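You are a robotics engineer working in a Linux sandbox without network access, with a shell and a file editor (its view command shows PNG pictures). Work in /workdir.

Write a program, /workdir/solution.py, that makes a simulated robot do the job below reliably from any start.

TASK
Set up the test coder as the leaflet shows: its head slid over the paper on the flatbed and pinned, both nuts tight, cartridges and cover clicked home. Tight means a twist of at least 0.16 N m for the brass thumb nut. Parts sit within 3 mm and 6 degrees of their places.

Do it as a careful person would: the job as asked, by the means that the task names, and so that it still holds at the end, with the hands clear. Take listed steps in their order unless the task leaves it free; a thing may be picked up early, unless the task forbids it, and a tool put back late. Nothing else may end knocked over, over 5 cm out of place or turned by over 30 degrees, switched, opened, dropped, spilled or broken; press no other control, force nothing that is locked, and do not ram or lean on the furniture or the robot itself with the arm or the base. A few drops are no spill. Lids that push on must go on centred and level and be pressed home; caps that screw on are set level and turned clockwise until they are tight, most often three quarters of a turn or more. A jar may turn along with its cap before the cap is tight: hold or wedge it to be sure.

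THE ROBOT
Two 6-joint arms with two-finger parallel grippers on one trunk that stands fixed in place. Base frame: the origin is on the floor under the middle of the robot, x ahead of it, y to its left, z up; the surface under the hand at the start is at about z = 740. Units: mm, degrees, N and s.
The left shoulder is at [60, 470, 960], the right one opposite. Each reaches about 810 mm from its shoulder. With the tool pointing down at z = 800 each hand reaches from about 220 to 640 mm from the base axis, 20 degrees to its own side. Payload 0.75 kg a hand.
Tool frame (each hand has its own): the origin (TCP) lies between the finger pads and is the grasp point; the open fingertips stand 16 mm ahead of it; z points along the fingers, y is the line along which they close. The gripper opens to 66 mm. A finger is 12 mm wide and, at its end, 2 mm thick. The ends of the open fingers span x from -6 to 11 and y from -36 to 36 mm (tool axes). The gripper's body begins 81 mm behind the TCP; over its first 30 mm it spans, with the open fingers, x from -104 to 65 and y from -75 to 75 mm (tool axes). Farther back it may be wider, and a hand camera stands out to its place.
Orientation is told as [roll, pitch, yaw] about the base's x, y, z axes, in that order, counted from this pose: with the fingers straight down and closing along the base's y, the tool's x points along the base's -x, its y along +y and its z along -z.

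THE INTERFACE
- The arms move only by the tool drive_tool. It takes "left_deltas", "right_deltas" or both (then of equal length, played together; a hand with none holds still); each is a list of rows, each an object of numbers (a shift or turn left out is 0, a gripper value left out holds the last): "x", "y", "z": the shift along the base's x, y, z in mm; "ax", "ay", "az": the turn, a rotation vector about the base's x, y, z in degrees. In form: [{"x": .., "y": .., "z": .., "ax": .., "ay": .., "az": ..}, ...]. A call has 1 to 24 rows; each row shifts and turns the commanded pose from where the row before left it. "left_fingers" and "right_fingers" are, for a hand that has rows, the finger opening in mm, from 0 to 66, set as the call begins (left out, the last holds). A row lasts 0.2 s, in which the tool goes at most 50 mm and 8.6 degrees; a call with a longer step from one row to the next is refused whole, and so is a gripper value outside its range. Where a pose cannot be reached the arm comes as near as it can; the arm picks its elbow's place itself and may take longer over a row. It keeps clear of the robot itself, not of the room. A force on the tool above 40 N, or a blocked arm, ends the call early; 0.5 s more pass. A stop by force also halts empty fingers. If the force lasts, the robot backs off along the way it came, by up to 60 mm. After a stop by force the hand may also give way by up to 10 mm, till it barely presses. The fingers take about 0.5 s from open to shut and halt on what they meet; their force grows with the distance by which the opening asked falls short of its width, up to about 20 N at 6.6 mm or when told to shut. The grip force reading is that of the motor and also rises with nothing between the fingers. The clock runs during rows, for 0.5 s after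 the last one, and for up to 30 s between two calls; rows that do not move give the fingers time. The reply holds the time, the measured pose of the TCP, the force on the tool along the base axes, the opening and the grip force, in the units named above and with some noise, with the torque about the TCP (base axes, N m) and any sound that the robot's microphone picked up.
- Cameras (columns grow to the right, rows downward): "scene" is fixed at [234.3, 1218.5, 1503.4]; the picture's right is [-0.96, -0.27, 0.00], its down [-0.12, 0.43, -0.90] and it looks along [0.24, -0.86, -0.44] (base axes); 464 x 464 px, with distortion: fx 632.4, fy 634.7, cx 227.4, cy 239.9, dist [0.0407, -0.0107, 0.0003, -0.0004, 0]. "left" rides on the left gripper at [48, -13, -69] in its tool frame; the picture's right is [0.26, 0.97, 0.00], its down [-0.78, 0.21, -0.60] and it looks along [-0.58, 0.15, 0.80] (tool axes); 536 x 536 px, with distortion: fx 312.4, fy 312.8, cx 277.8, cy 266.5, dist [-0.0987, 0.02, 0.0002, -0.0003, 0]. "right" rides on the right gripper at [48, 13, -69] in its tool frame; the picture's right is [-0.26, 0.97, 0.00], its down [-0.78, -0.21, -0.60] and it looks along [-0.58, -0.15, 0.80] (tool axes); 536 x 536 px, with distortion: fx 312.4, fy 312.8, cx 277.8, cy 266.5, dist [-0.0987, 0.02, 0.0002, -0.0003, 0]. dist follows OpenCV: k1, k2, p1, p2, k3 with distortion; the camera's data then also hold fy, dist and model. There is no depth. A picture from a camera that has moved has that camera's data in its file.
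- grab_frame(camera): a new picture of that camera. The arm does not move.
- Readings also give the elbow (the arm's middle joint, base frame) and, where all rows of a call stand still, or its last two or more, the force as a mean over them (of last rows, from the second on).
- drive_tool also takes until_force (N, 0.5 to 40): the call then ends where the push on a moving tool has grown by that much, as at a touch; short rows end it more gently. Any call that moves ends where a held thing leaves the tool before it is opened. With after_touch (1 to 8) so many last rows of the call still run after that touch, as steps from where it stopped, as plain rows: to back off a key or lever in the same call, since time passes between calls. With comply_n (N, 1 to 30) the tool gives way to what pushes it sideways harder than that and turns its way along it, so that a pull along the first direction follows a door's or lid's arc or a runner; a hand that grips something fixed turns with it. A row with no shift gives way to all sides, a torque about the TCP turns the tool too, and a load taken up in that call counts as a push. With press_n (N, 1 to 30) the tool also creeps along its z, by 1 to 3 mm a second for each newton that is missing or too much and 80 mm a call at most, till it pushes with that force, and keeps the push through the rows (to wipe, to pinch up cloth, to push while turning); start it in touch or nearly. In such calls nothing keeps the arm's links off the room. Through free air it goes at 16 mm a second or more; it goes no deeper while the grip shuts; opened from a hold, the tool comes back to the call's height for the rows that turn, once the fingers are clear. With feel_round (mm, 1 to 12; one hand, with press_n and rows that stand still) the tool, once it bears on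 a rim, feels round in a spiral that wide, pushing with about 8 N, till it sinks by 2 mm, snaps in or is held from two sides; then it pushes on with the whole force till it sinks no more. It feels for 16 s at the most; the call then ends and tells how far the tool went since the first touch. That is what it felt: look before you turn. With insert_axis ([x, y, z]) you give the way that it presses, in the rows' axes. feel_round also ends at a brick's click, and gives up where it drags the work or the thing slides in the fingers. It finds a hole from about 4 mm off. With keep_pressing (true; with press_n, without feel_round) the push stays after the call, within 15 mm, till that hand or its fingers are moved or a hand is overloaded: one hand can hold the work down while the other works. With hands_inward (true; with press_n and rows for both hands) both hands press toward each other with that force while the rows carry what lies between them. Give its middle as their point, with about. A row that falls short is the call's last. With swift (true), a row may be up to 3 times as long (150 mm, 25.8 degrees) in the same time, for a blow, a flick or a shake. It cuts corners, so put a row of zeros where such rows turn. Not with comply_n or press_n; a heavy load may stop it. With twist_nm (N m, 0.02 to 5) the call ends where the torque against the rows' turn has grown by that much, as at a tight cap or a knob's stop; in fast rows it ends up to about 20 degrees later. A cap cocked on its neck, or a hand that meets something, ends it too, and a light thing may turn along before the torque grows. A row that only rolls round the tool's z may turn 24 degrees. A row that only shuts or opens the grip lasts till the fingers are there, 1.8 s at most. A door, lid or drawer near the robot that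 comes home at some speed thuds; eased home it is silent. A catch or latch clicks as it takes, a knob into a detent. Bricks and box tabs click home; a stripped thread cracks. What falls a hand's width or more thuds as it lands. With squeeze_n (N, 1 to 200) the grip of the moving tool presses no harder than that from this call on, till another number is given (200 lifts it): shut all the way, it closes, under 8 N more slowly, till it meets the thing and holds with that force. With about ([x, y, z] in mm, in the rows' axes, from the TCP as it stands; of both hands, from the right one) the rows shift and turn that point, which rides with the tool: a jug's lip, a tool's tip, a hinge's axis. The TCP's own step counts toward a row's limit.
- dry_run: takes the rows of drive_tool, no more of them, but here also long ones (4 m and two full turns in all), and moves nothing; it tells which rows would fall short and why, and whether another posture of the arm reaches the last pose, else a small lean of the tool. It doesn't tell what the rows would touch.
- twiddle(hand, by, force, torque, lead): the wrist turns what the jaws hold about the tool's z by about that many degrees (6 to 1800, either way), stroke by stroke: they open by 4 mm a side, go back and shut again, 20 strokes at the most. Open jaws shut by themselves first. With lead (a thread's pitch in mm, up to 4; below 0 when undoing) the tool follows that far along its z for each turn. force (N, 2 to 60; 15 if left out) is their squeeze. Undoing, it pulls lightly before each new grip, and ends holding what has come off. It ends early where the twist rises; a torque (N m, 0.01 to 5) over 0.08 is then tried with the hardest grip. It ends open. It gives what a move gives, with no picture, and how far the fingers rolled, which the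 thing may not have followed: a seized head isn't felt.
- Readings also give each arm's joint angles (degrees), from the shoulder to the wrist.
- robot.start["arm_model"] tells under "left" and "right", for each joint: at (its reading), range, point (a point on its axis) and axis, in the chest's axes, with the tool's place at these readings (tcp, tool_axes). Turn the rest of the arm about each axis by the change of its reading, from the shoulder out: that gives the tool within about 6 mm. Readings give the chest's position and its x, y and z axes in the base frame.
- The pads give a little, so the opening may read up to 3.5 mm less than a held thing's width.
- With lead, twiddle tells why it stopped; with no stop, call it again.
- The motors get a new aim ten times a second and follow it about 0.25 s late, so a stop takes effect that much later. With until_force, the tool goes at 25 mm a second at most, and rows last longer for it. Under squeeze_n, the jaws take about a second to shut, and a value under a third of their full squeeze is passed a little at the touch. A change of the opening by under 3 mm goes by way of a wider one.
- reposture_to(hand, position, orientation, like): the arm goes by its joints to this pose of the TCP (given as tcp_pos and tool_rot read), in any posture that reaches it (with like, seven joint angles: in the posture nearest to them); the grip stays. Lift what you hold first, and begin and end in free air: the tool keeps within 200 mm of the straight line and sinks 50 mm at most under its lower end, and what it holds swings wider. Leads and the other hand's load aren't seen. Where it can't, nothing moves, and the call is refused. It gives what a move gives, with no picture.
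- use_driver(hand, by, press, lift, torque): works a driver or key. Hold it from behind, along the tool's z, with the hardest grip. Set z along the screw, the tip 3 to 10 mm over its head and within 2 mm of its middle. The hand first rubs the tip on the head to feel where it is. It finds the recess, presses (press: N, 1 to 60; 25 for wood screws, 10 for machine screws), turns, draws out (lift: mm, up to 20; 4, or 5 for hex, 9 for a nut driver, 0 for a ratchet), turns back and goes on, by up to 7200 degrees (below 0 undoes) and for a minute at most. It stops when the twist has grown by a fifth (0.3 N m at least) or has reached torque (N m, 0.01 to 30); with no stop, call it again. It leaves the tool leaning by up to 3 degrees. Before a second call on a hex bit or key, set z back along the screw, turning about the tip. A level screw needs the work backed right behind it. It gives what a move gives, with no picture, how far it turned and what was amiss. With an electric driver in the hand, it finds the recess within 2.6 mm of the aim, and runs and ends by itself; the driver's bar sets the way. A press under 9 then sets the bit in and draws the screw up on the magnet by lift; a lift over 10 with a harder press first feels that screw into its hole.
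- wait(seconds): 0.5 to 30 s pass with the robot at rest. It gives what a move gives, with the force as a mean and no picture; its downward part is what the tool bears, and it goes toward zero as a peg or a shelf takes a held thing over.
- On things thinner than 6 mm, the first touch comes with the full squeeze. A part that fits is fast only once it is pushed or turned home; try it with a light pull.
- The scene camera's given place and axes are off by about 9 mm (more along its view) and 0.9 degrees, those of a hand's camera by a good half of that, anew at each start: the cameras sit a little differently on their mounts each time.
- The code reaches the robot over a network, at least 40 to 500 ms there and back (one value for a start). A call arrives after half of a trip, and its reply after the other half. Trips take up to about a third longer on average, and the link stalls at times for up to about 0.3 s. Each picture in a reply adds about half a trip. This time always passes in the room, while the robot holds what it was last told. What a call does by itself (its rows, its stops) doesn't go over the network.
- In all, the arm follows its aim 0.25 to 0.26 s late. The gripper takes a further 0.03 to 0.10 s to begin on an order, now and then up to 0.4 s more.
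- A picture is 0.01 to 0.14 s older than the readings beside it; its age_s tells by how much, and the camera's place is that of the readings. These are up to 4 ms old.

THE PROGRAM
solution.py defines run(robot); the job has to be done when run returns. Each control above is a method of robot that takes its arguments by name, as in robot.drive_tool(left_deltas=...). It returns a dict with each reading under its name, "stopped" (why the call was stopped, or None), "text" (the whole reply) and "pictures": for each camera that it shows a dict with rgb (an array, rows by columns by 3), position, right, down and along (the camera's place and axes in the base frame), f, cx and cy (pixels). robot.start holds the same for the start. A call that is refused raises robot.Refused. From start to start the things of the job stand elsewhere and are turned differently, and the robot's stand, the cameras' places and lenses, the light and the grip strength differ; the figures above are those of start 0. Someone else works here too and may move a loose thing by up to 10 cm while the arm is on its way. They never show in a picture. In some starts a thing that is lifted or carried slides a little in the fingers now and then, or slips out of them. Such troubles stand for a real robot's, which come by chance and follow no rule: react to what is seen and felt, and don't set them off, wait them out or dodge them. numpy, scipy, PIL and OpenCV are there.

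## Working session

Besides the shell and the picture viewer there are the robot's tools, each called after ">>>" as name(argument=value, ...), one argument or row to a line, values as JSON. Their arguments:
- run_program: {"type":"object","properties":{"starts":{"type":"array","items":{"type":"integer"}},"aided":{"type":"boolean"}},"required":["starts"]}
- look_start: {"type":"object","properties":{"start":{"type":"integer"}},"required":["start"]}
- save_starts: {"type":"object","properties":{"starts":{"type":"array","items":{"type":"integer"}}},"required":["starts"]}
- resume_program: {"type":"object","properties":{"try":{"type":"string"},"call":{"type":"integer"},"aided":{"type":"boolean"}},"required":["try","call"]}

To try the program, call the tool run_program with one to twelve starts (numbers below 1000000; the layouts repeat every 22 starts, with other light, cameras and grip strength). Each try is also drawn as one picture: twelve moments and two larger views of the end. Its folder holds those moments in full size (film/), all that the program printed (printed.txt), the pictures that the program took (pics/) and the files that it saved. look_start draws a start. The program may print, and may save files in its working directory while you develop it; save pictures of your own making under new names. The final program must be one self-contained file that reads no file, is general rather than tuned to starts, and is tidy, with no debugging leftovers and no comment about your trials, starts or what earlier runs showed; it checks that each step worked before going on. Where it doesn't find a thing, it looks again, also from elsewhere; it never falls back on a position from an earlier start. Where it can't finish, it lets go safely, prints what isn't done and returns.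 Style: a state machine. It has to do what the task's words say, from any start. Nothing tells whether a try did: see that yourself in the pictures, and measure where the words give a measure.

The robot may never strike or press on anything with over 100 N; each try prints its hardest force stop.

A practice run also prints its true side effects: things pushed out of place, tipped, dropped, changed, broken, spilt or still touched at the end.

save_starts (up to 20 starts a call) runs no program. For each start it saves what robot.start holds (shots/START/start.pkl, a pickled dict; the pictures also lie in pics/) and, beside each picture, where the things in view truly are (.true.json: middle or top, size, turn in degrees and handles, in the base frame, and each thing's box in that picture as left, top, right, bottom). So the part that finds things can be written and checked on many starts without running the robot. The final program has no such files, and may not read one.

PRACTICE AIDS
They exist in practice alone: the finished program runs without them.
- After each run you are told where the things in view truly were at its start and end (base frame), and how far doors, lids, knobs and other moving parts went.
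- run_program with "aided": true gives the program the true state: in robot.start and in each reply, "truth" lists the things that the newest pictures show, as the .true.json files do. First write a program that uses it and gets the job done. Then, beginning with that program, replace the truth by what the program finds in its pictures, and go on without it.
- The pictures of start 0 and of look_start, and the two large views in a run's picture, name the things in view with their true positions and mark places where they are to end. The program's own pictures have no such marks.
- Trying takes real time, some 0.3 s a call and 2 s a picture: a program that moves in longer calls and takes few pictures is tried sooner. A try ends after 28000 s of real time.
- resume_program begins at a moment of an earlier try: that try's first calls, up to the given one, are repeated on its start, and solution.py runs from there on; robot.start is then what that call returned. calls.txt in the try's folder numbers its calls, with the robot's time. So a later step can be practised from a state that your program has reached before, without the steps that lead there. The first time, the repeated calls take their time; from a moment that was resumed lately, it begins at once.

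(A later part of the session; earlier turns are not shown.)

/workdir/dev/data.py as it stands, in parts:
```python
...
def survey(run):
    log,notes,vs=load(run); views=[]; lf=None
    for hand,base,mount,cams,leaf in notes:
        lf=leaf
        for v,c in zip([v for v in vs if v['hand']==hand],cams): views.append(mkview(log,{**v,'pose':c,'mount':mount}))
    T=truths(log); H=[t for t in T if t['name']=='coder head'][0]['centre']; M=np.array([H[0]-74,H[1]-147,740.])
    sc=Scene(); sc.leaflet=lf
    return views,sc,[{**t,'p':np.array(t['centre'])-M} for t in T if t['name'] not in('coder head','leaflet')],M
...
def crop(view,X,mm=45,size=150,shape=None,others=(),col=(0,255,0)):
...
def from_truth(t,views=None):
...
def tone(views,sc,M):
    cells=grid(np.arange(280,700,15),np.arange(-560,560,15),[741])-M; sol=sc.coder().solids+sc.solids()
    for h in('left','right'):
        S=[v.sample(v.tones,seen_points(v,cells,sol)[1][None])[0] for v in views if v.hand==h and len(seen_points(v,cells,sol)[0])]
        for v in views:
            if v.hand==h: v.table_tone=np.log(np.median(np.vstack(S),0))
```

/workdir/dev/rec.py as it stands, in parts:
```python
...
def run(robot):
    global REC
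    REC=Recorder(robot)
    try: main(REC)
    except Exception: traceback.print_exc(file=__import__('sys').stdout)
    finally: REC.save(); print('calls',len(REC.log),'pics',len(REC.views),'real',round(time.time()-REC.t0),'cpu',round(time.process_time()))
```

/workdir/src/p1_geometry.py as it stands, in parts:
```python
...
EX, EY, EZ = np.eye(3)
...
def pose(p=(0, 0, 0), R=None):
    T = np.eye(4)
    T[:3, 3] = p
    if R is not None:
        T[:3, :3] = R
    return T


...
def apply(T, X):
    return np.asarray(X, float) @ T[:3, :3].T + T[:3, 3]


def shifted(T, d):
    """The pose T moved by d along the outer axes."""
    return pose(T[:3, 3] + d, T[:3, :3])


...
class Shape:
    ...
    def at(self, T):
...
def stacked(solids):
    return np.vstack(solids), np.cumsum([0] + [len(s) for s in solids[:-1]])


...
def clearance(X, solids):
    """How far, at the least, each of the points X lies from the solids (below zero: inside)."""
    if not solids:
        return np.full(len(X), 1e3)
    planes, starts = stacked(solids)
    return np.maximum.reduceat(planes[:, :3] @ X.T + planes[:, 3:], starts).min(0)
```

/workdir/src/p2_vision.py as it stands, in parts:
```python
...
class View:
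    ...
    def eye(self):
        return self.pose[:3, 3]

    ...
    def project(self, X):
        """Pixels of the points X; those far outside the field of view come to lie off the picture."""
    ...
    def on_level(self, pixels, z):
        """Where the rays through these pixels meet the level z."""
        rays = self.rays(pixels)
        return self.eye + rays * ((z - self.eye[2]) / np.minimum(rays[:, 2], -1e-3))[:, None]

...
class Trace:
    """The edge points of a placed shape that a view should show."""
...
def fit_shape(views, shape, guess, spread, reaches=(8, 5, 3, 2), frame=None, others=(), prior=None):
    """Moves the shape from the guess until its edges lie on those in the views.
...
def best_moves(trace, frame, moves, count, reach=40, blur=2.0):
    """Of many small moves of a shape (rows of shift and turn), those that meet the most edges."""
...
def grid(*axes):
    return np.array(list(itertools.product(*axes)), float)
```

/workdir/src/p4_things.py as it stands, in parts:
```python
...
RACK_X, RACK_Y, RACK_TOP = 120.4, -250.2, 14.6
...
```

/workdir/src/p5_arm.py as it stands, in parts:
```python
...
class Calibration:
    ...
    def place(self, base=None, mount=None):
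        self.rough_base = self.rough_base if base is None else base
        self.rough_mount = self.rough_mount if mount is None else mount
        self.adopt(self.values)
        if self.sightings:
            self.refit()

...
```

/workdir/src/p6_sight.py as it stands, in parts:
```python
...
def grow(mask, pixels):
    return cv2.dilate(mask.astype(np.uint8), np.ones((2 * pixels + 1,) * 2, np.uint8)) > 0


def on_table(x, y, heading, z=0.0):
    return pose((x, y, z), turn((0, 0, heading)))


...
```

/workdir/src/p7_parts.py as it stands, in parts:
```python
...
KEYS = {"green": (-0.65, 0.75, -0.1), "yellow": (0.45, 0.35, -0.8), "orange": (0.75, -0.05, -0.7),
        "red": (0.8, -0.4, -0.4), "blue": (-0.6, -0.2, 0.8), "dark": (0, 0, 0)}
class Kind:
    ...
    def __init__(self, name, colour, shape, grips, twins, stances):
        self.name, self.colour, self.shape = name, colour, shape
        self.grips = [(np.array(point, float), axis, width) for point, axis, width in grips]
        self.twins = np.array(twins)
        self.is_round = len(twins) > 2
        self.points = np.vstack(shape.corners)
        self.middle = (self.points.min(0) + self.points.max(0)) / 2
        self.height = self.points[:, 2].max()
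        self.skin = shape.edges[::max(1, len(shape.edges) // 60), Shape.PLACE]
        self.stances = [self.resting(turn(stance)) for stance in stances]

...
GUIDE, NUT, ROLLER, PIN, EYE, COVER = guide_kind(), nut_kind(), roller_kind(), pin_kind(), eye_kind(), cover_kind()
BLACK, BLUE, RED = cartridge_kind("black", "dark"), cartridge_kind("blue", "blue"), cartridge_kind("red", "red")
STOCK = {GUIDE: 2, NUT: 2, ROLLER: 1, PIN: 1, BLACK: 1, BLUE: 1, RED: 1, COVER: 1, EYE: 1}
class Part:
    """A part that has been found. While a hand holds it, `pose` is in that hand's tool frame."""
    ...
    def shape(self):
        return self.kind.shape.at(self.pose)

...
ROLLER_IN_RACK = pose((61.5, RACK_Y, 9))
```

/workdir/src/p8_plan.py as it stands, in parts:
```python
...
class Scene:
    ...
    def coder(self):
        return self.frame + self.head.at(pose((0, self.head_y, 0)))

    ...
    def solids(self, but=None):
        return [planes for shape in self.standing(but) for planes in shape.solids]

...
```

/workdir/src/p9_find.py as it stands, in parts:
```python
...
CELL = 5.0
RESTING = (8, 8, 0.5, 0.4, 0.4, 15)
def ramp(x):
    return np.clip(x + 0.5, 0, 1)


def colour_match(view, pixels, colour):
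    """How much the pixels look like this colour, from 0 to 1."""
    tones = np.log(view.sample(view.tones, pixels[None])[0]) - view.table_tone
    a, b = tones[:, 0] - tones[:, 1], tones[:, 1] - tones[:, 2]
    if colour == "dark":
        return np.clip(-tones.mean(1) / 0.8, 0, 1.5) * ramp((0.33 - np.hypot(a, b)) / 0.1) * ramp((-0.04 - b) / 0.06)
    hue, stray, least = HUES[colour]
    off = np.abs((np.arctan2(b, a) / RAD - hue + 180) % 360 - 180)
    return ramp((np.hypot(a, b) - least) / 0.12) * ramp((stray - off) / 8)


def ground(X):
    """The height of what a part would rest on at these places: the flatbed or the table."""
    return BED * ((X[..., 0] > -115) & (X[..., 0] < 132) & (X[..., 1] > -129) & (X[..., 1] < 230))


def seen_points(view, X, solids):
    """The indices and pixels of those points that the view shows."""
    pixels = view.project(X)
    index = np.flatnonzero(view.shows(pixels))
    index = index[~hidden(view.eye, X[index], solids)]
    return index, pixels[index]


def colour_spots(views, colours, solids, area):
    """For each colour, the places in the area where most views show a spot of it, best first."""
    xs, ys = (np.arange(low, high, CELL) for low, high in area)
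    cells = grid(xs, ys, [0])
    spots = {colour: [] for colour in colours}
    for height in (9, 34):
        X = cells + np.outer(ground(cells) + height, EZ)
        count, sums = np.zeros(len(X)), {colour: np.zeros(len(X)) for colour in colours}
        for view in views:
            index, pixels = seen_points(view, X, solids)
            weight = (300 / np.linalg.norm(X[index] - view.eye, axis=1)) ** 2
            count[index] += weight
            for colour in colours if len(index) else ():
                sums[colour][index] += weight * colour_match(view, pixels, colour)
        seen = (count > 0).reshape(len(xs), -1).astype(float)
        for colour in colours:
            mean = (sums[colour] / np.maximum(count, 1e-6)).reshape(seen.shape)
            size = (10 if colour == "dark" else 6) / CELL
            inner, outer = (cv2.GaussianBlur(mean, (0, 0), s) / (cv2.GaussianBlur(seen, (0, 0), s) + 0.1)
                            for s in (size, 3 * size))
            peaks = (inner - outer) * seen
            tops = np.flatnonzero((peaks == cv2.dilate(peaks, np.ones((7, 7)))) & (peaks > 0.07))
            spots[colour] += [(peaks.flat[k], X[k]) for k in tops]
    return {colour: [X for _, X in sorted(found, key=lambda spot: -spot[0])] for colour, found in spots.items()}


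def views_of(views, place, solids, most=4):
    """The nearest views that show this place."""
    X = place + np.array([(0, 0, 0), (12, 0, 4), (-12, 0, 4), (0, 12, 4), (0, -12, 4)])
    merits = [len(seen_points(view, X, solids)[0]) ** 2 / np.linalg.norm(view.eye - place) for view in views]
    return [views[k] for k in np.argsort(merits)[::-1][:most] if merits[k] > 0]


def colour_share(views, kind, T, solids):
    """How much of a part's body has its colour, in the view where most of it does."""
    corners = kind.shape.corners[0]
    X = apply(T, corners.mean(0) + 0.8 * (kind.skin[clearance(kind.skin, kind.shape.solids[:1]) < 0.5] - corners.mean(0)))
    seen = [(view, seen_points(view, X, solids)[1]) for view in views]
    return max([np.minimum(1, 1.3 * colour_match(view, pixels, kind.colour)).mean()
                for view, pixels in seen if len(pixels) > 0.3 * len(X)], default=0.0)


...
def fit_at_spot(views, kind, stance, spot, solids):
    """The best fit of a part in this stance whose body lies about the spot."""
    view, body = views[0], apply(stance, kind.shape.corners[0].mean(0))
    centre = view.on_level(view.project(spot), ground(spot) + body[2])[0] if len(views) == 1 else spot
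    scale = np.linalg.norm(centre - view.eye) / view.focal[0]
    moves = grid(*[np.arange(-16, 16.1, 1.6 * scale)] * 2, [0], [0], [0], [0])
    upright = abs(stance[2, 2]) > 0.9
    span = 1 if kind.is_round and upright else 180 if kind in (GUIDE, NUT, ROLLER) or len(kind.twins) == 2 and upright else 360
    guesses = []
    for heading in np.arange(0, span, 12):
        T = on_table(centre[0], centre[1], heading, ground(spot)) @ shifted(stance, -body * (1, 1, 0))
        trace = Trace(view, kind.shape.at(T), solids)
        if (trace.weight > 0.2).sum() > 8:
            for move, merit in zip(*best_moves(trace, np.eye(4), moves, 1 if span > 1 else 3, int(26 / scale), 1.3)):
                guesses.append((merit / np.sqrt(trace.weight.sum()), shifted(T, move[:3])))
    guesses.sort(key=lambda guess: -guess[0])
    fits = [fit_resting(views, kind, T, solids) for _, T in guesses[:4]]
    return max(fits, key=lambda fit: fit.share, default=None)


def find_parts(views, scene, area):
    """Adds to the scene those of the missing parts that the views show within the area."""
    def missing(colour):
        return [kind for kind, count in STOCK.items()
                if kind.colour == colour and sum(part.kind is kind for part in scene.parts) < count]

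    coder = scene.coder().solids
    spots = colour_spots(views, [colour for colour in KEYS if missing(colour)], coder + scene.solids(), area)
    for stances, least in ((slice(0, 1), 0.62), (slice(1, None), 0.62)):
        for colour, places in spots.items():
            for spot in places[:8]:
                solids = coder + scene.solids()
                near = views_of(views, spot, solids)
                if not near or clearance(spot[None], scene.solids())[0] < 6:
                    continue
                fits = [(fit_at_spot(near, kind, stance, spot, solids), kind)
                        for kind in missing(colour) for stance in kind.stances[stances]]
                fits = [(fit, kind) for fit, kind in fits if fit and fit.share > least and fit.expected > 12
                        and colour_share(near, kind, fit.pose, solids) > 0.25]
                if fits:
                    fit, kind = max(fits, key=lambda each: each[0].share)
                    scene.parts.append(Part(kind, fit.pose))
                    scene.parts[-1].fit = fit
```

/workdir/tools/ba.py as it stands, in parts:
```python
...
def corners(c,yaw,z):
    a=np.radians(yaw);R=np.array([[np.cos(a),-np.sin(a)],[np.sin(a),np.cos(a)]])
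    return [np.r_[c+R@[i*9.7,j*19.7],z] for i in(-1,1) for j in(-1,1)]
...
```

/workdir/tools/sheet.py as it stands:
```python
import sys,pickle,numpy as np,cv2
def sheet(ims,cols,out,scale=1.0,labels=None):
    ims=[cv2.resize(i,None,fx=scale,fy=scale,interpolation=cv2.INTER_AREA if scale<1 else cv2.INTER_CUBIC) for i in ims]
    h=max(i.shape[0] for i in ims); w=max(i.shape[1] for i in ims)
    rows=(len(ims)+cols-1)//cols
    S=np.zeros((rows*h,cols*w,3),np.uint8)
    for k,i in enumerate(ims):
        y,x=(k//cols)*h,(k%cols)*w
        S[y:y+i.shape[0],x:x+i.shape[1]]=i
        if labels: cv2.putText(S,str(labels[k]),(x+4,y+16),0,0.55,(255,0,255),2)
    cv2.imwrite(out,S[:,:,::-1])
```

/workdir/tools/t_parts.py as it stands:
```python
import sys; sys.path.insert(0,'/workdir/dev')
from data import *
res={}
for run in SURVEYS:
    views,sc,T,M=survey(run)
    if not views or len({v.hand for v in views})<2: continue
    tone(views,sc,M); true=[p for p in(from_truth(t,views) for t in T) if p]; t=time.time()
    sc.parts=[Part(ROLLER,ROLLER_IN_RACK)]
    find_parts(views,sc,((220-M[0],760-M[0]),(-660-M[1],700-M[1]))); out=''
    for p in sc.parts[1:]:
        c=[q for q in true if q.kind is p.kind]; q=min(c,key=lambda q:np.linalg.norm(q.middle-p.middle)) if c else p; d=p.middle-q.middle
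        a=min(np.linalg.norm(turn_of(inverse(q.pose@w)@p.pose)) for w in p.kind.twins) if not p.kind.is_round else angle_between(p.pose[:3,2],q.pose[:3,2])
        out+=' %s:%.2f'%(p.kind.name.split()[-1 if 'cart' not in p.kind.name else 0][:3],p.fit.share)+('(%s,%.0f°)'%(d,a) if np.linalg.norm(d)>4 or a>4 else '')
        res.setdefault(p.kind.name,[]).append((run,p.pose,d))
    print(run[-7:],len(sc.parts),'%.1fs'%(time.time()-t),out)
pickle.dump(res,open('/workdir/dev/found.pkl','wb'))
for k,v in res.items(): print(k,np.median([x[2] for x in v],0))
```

View /workdir/view/a.png

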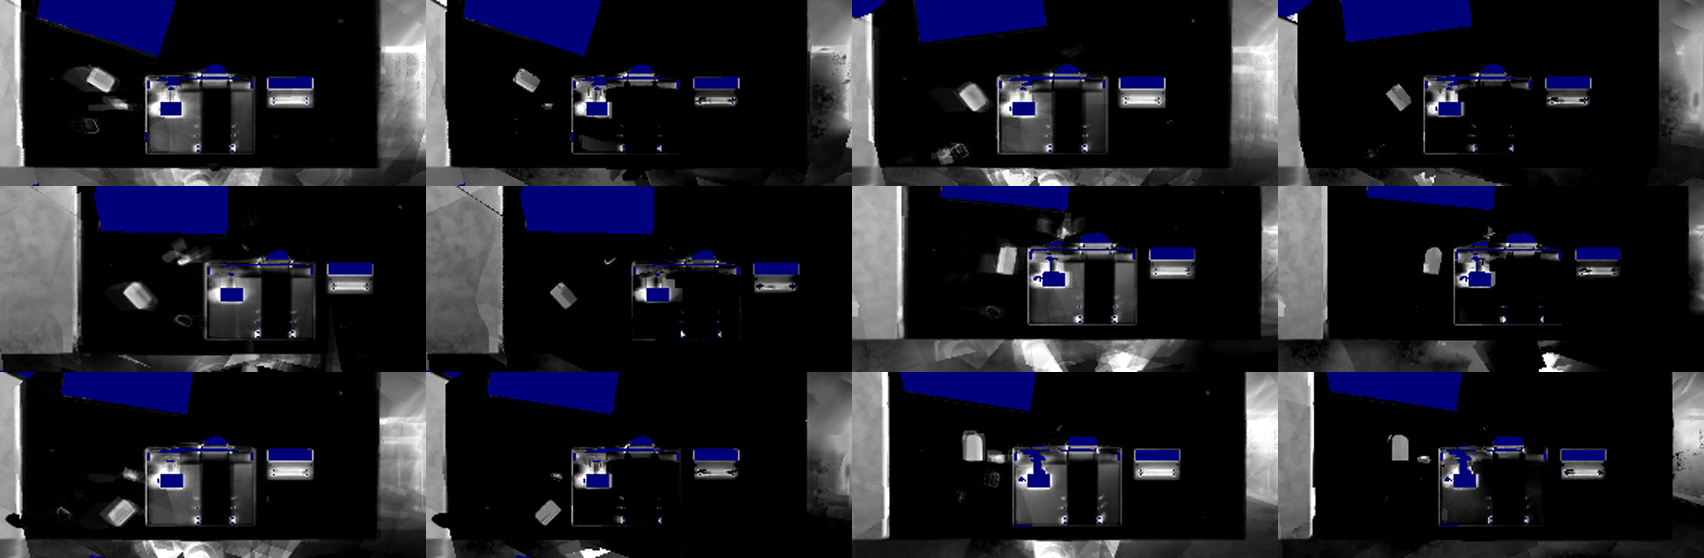

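```bash
cd /workdir; python3 - <<'E'
s=open('/workdir/src/p9_find.py').read()
s=s.replace('''        return np.clip(-tones.mean(1) / 0.8, 0, 1.5) * ramp((0.33 - np.hypot(a, b)) / 0.1) * ramp((-0.04 - b) / 0.06)
''','''        unlike_table = np.maximum(ramp((-0.05 - b) / 0.05), ramp((-0.6 - tones.mean(1)) / 0.2))
        return unlike_table * ramp((0.33 - np.hypot(a, b)) / 0.1)
    if colour == "table":
        return ramp((0.06 - np.hypot(a, b)) / 0.03) * ramp((tones.mean(1) + 0.5) / 0.1)
''')
a=s.index("def colour_spots"); b=s.index("def views_of")
s=s[:a]+'''def colour_maps(views, colours, solids, X):
    """For each colour how much of it the views show at the points X, and how well they are seen."""
    count, sums = np.zeros(len(X)), np.zeros((len(colours), len(X)))
    for view in views:
        index, pixels = seen_points(view, X, solids)
        if len(index):
            weight = (300 / np.linalg.norm(X[index] - view.eye, axis=1)) ** 2
            count[index] += weight
            sums[:, index] += [weight * colour_match(view, pixels, colour) for colour in colours]
    return sums / np.maximum(count, 1e-6), count


def table_extent(views, scene, area):
    """The spans in x and y of the table's top, within the area."""
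    xs, ys = (np.arange(low, high, CELL) for low, high in area)
    (bare,), _ = colour_maps(views, ["table"], scene.coder().solids + scene.solids(), grid(xs, ys, [1]))
    bare = cv2.morphologyEx((bare > 0.5).astype(np.uint8).reshape(len(xs), -1), cv2.MORPH_OPEN, np.ones((5, 5)))
    _, labels, stats, _ = cv2.connectedComponentsWithStats(bare)
    large = np.flatnonzero(stats[1:, cv2.CC_STAT_AREA] > 0.3 * stats[1:, cv2.CC_STAT_AREA].max(initial=1)) + 1
    rows, columns = np.nonzero(np.isin(labels, large))
    return np.array([np.percentile(xs[rows], (0.2, 99.8)), np.percentile(ys[columns], (0.2, 99.8))]) if len(rows) else area


def colour_spots(views, colours, solids, area):
    """For each colour, the places in the area where most views show a spot of it, best first."""
    xs, ys = (np.arange(low, high, CELL) for low, high in area)
    cells = grid(xs, ys, [0])
    on_coder = grow(((ground(cells) > 0) | (np.abs(cells - (90, RACK_Y, 0)) < (52, 76, 1)).all(1)).reshape(len(xs), -1), 1)
    spots = {colour: [] for colour in colours}
    for height in (9, 34, 52):
        X = cells + np.outer(ground(cells) + height, EZ)
        maps, count = colour_maps(views, colours, solids, X)
        for colour, amount in zip(colours, maps):
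            seen = (count > 0).reshape(on_coder.shape) * (~on_coder if colour == "dark" else 1.0) * 1.0
            size = (8 if colour == "dark" else 6) / CELL
            inner, outer = (cv2.GaussianBlur(amount.reshape(seen.shape) ** 2 * seen, (0, 0), s)
                            / (cv2.GaussianBlur(seen, (0, 0), s) + 0.1) for s in (size, 3 * size))
            peaks = (inner - 0.7 * outer) * seen
            tops = np.flatnonzero((peaks == cv2.dilate(peaks, np.ones((7, 7)))) & (peaks > 0.03))
            spots[colour] += [(peaks.flat[k], X[k]) for k in tops]
    return {colour: [X for _, X in sorted(found, key=lambda spot: -spot[0])] for colour, found in spots.items()}


'''+s[b:]
s=s.replace("for spot in places[:8]:","for spot in places[:14]:").replace("(slice(0, 1), 0.62), (slice(1, None), 0.62)","(slice(0, 1), 0.66), (slice(1, None), 0.7)")
s=s.replace("moves = grid(*[np.arange(-16, 16.1, 1.6 * scale)] * 2","reach = 0.3 * np.ptp(kind.points, axis=0).max() + 3\n    moves = grid(*[np.arange(-reach, reach, 1.6 * scale)] * 2").replace("int(26 / scale)","int(1.5 * reach / scale)")
open('/workdir/src/p9_find.py','w').write(s)
s=open('/workdir/tools/t_parts.py').read()
s=s.replace("    find_parts(views,sc,((220-M[0],760-M[0]),(-660-M[1],700-M[1]))); out=''","    area=table_extent(views,sc,((170-M[0],780-M[0]),(-720-M[1],740-M[1]))); find_parts(views,sc,area); out=str(area.ravel())")
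open('/workdir/tools/t_parts.py','w').write(s)
E
python3 tools/t_parts.py
```

```text
_start0 11 15.2s [-165.  325. -550.  650.] gui:0.94 gui:0.94 nut:0.89 nut:0.85 eye:0.87 pin:0.78([-0.4 -0.8  0. ],4°) red:0.79 blu:0.88 bla:0.92 cov:0.87
start12 11 19.9s [-165.  375. -550.  645.] gui:0.97 gui:0.88 eye:0.67 nut:0.77 nut:0.86 pin:0.81 red:0.87 blu:0.85 bla:0.88 cov:0.90
start24 10 36.6s [-165.  375. -550.  645.] gui:0.86 gui:0.89 eye:0.91 nut:0.88 nut:0.88 pin:0.78([ 1.6 -0.5  0. ],4°) red:0.90 blu:0.91 cov:0.89
start25 11 14.7s [-165.  375. -520.  650.] gui:0.88 gui:0.93 nut:0.85 eye:0.88 nut:0.87 pin:0.77 red:0.79 blu:0.81 bla:0.87 cov:0.89
start26 11 16.8s [-165.  325. -550.  650.] gui:0.81 gui:0.85 eye:0.92 nut:0.80 nut:0.83 pin:0.79 red:0.84 blu:0.82 bla:0.78 cov:0.88
start27 11 15.2s [-165.  375. -550.  645.] gui:0.93 gui:0.92 eye:0.92 nut:0.85 nut:0.94 pin:0.73([ 0.5 -0.6  0. ],178°) red:0.90 blu:0.84 cov:0.68([467.7 300.7  -0. ],73°) bla:0.85
start29 11 16.7s [-165.  375. -550.  650.] gui:0.78 gui:0.91 eye:0.89 nut:0.92 nut:0.91 pin:0.74 red:0.87 blu:0.92 bla:0.84 cov:0.88
start31 11 15.0s [-165.  375. -545.  635.] gui:0.89 gui:0.93 eye:0.92 nut:0.88 nut:0.86 pin:0.82 red:0.85 blu:0.89 bla:0.86 cov:0.73([ -32.  -224.6    0. ],11°)
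start32 11 16.5s [-165.  325. -550.  645.] gui:0.87 gui:0.93 nut:0.87 eye:0.86 nut:0.87 pin:0.75([1.3 0.4 0. ],5°) red:0.80 blu:0.77 cov:0.90 bla:0.89
start35 11 18.1s [-165.   325.  -545.8  650. ] gui:0.93 gui:0.83 nut:0.86 eye:0.83 nut:0.88 pin:0.74 red:0.89 blu:0.92 bla:0.88 cov:0.88
start36 11 19.7s [-165.  375. -545.  650.] gui:0.96 gui:0.94 nut:0.92 eye:0.88 nut:0.89 pin:0.84([-1.  -1.1  0. ],7°) red:0.94 blu:0.87 bla:0.88 cov:0.86
start40 11 20.8s [-165.  325. -550.  635.] gui:0.79 gui:0.74 nut:0.83 eye:0.91 nut:0.85 pin:0.69 red:0.80 blu:0.74 bla:0.77 cov:0.84
start42 11 19.9s [-165.  375. -550.  645.] gui:0.91 gui:0.91 nut:0.87 eye:0.87 nut:0.85 pin:0.90 red:0.83 blu:0.87 bla:0.88 cov:0.87
paper guide [ 0.4 -0.4  0.2]
thumb nut [ 0.2 -0.5  0. ]
photo eye [ 0.5 -0.4  0.1]
lock pin [ 0.6 -0.5  0. ]
red cartridge [0.6 0.5 0. ]
blue cartridge [0.4 0.7 0. ]
black cartridge [0.8 0.4 0. ]
cover [ 0.6  1.  -0. ]
```

```bash
cd /workdir; python3 - <<'E'
s=open('/workdir/src/p9_find.py').read()
a=s.index("def colour_share")
s=s[:a]+'''def in_the_way(views, place, radius, solids):
    """Those of the solids that may hide something round the place from one of the views."""
    if not solids:
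        return []
    X = np.vstack([np.linspace(place, view.eye, int(np.linalg.norm(place - view.eye) / 15) + 2) for view in views])
    planes, starts = stacked(solids)
    gaps = np.maximum.reduceat(planes[:, :3] @ X.T + planes[:, 3:], starts).min(1)
    return [solid for solid, gap in zip(solids, gaps) if gap < radius + 8]


def cover_of(views, points, colour, solids):
    """How much of these points has the colour, in each view that shows enough of them."""
    seen = [(view, seen_points(view, points, solids)[1]) for view in views]
    return [np.minimum(1, 1.3 * colour_match(view, pixels, colour)).mean()
            for view, pixels in seen if len(pixels) > 0.4 * len(points)]


def likeness(views, kind, fit, solids):
    """How much the views look as if the fitted part were there, from 0 to 1."""
    coloured = max(cover_of(views, apply(fit.pose, kind.insides[0]), kind.colour, solids), default=0)
    bare = np.mean([np.mean(cover_of(views, apply(fit.pose, points), "table", solids) or 0) for points in kind.insides])
    return fit.share * min(1, 0.5 + coloured / 0.6) * (1 - 0.5 * bare) * fit.expected / (fit.expected + 3)


def fit_resting(views, kind, T, solids, reaches=(6, 4, 3, 2)):
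    fit = fit_shape(views, kind.shape, T, RESTING, reaches, pose(apply(T, kind.middle)), solids)
    fit.likeness = likeness(views, kind, fit, solids)
    return fit


def fit_at_spot(views, kind, stance, spot, solids):
    """The best fit of a part in this stance whose body lies about the spot."""
    view, body = views[0], apply(stance, kind.insides[0].mean(0))
    centre = view.on_level(view.project(spot), ground(spot) + body[2])[0] if len(views) == 1 else spot
    scale = np.linalg.norm(centre - view.eye) / view.focal[0]
    reach = 0.5 * kind.radius + 2
    moves = grid(*[np.arange(-reach, reach, 1.8 * scale)] * 2, [0], [0], [0], [0])
    upright = abs(stance[2, 2]) > 0.9
    span = 1 if kind.is_round and upright else 180 if kind in (GUIDE, NUT, ROLLER) or len(kind.twins) == 2 and upright else 360
    guesses = []
    for heading in np.arange(0, span, 12):
        T = on_table(centre[0], centre[1], heading, ground(spot)) @ shifted(stance, -body * (1, 1, 0))
        trace = Trace(view, kind.shape.at(T), solids)
        if (trace.weight > 0.2).sum() > 8:
            for move, merit in zip(*best_moves(trace, np.eye(4), moves, 1 if span > 1 else 3, int(1.5 * reach / scale), 1.3)):
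                guesses.append((merit / np.sqrt(trace.weight.sum()), heading, shifted(T, move[:3])))
    guesses.sort(key=lambda guess: -guess[0])
    unlike = [guess for guess in guesses if abs((guess[1] - guesses[0][1] + 180) % 360 - 180) > span / 3]
    fits = [fit_resting(views, kind, T, solids) for _, _, T in guesses[:2 if unlike else 3] + unlike[:2]]
    return max(fits, key=lambda fit: fit.likeness, default=None)


def find_parts(views, scene, area, least=0.62):
    """Adds to the scene those of the missing parts that the views show within the area."""
    def is_missing(kind):
        return sum(part.kind is kind for part in scene.parts) < STOCK[kind]

    def is_taken(place):
        return clearance(place[None], scene.solids())[0] < 3

    def accept(fit, kind):
        if is_missing(kind) and not is_taken(apply(fit.pose, kind.middle)):
            scene.parts.append(Part(kind, fit.pose))
            scene.parts[-1].fit = fit

    coder = scene.coder().solids
    colours = [colour for colour in KEYS if any(kind.colour == colour and is_missing(kind) for kind in STOCK)]
    for colour, spots in colour_spots(views, colours, coder + scene.solids(), area).items():
        doubtful = []
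        for stances in (slice(0, 1), slice(1, None)):
            for spot in spots[:10 if stances.start == 0 else 4]:
                kinds = [kind for kind in STOCK if kind.colour == colour and is_missing(kind)]
                near = views_of(views, spot, coder + scene.solids()) if kinds and not is_taken(spot) else []
                if near:
                    solids = in_the_way(near, spot, 70, coder + scene.solids())
                    fits = [(fit_at_spot(near, kind, stance, spot, solids), kind)
                            for kind in kinds for stance in kind.stances[stances]]
                    fit, kind = max(fits, key=lambda each: each[0].likeness if each[0] else 0, default=(None, None))
                    if fit and fit.likeness > 0.76:
                        accept(fit, kind)
                    elif fit and fit.likeness > least:
                        doubtful.append((fit, kind))
        for fit, kind in sorted(doubtful, key=lambda each: -each[0].likeness):
            accept(fit, kind)
'''
s=s.replace('''    return {colour: [X for _, X in sorted(found, key=lambda spot: -spot[0])] for colour, found in spots.items()}
''','''    for colour, found in spots.items():
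        spots[colour] = []
        for _, X in sorted(found, key=lambda spot: -spot[0]):
            if all(np.linalg.norm((X - other)[:2]) > 11 for other in spots[colour]):
                spots[colour].append(X)
    return spots
''')
open('/workdir/src/p9_find.py','w').write(s)
s=open('/workdir/src/p7_parts.py').read()
s=s.replace('''        self.skin =''','''        self.radius = np.linalg.norm(self.points - self.middle, axis=1).max()
        self.insides = [c.mean(0) + 0.7 * ((c[:, None] + c).reshape(-1, 3)[::1 + len(c) // 4] / 2 - c.mean(0))
                        for c in shape.corners[:2]]
        self.skin =''')
open('/workdir/src/p7_parts.py','w').write(s)
E
sed -i 's/p.fit.share/p.fit.likeness/; s/out=str(area.ravel())/out=""/; $d' tools/t_parts.py; python3 tools/t_parts.py
```

```text
_start0 11 15.7s  gui:0.93 gui:0.93 nut:0.87 nut:0.83 eye:0.85 pin:0.69 red:0.80 blu:0.87 bla:0.88 cov:0.87
start12 10 28.1s  gui:0.96 gui:0.87 nut:0.74 nut:0.65 pin:0.73 red:0.85 blu:0.84 bla:0.86 cov:0.90
start24 10 22.9s  gui:0.85 gui:0.88 eye:0.82 nut:0.87 nut:0.74 pin:0.71([ 1.6 -0.5  0. ],4°) red:0.89 blu:0.89 cov:0.88
start25 11 18.7s  gui:0.88 gui:0.93 nut:0.83 eye:0.87 nut:0.80 pin:0.74 red:0.79 blu:0.80 bla:0.86 cov:0.89
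start26 11 16.8s  gui:0.80 gui:0.84 eye:0.90 nut:0.79 nut:0.78 pin:0.64 red:0.83 blu:0.81 bla:0.76 cov:0.88
start27 11 21.1s  gui:0.92 gui:0.91 eye:0.88 nut:0.84 nut:0.92 pin:0.70([ 0.5 -0.6  0. ],178°) red:0.89 blu:0.83 bla:0.84 cov:0.85
start29 11 17.4s  gui:0.78 gui:0.90 eye:0.88 nut:0.90 nut:0.88 pin:0.73 red:0.86 blu:0.91 bla:0.83 cov:0.88
start31 10 28.5s  gui:0.87 gui:0.92 eye:0.89 nut:0.86 nut:0.82 pin:0.71 red:0.83 blu:0.88 bla:0.85
start32 11 16.5s  gui:0.87 gui:0.92 nut:0.86 eye:0.84 nut:0.84 pin:0.73([1.2 0.3 0. ],4°) red:0.78 blu:0.76 cov:0.89 bla:0.79
start35 11 18.6s  gui:0.92 gui:0.82 nut:0.85 eye:0.81 nut:0.86 pin:0.72 red:0.87 blu:0.91 bla:0.87 cov:0.87
start36 11 19.8s  gui:0.96 gui:0.93 nut:0.91 eye:0.87 nut:0.85 pin:0.81([-1.  -1.1  0. ],7°) red:0.93 blu:0.86 bla:0.87 cov:0.85
start40 11 47.3s  gui:0.78 gui:0.78 nut:0.82 eye:0.88 nut:0.82 pin:0.67 red:0.76 blu:0.74 cov:0.83 bla:0.73
start42 11 16.8s  gui:0.90 gui:0.90 nut:0.86 eye:0.85 nut:0.77 pin:0.82 red:0.82 blu:0.86 bla:0.87 cov:0.86
```

```bash
cd /workdir; cat > /tmp/a.py <<'E'
import sys; sys.path.insert(0,'/workdir/dev')
from data import *
import cProfile,pstats
ims=[]
for run,kind in(('010_start12',EYE),('011_start24',BLACK),('011_start27',PIN),('011_start31',COVER)):
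    views,sc,T,M=survey(run); tone(views,sc,M); p=[p for p in(from_truth(t,views) for t in T) if p and p.kind is kind][0]
    sol=sc.coder().solids+sc.solids(); near=views_of(views,p.middle,sol); f=fit_resting(near,kind,p.pose,sol)
    sp=colour_spots(views,[kind.colour],sol,np.array([[-165,325],[-550,650]]))[kind.colour]; d=[np.linalg.norm((s-p.middle)[:2]) for s in sp]; i=int(np.argmin(d))
    g=fit_at_spot(views_of(views,sp[i],sol),kind,kind.stances[0],sp[i],sol)
    print(run,len(near),'true fit %.2f %.2f'%(f.share,f.likeness),'spot',i,sp[i]-p.middle,'fit %.2f %.2f'%(g.share,g.likeness))
    for F in(f,g): ims+=[crop(v,p.middle,50,200,kind.shape.at(F.pose),sol) for v in near]+[np.zeros((200,200,3),np.uint8)]*(4-len(near))
sheet(ims,8,'/workdir/view/a.png')
sc.parts=[Part(ROLLER,ROLLER_IN_RACK)]
cProfile.run('find_parts(views,sc,np.array([[-165,325],[-550,650]]))','/tmp/p'); pstats.Stats('/tmp/p').sort_stats('cumtime').print_stats(14)
E
python3 /tmp/a.py | cut -c1-150 | grep -v '^$'
```

```text
010_start12 4 true fit 0.67 0.60 spot 2 [  2.   -5.  -15.5] fit 0.67 0.60
011_start24 3 true fit 0.88 0.84 spot 14 [ 1. -1. 22.] fit 0.88 0.84
011_start27 4 true fit 0.24 0.12 spot 1 [ 7.   7.  24.1] fit 0.73 0.70
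011_start31 3 true fit 0.85 0.85 spot 11 [ 7.  19.  26.9] fit 0.85 0.85
Mon Dec 21 17:36:20 2026    /tmp/p
         1777874 function calls (1777866 primitive calls) in 29.704 seconds
   Ordered by: cumulative time
   List reduced from 232 to 14 due to restriction <14>
   ncalls  tottime  percall  cumtime  percall filename:lineno(function)
        1    0.000    0.000   29.704   29.704 {built-in method builtins.exec}
        1    0.000    0.000   29.704   29.704 <string>:1(<module>)
        1    0.004    0.004   29.704   29.704 /workdir/src/p9_find.py:151(find_parts)
       38    0.122    0.003   23.426    0.616 /workdir/src/p9_find.py:129(fit_at_spot)
      146    0.006    0.000   11.481    0.079 /workdir/src/p9_find.py:123(fit_resting)
      146    0.438    0.003   10.605    0.073 /workdir/src/p2_vision.py:142(fit_shape)
      891    2.181    0.002    9.359    0.011 /workdir/src/p2_vision.py:175(best_moves)
     2683    1.686    0.001    8.026    0.003 /workdir/src/p2_vision.py:102(contrast)
     4196    2.694    0.001    6.899    0.002 /workdir/src/p1_geometry.py:188(hidden)
     1513    0.090    0.000    5.926    0.004 /workdir/src/p9_find.py:36(seen_points)
        1    0.009    0.009    5.824    5.824 /workdir/src/p9_find.py:67(colour_spots)
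     2683    1.031    0.000    5.735    0.002 /workdir/src/p2_vision.py:79(__init__)
        3    0.102    0.034    5.632    1.877 /workdir/src/p9_find.py:44(colour_maps)
    17611    2.668    0.000    3.672    0.000 /workdir/src/p2_vision.py:32(project)
```

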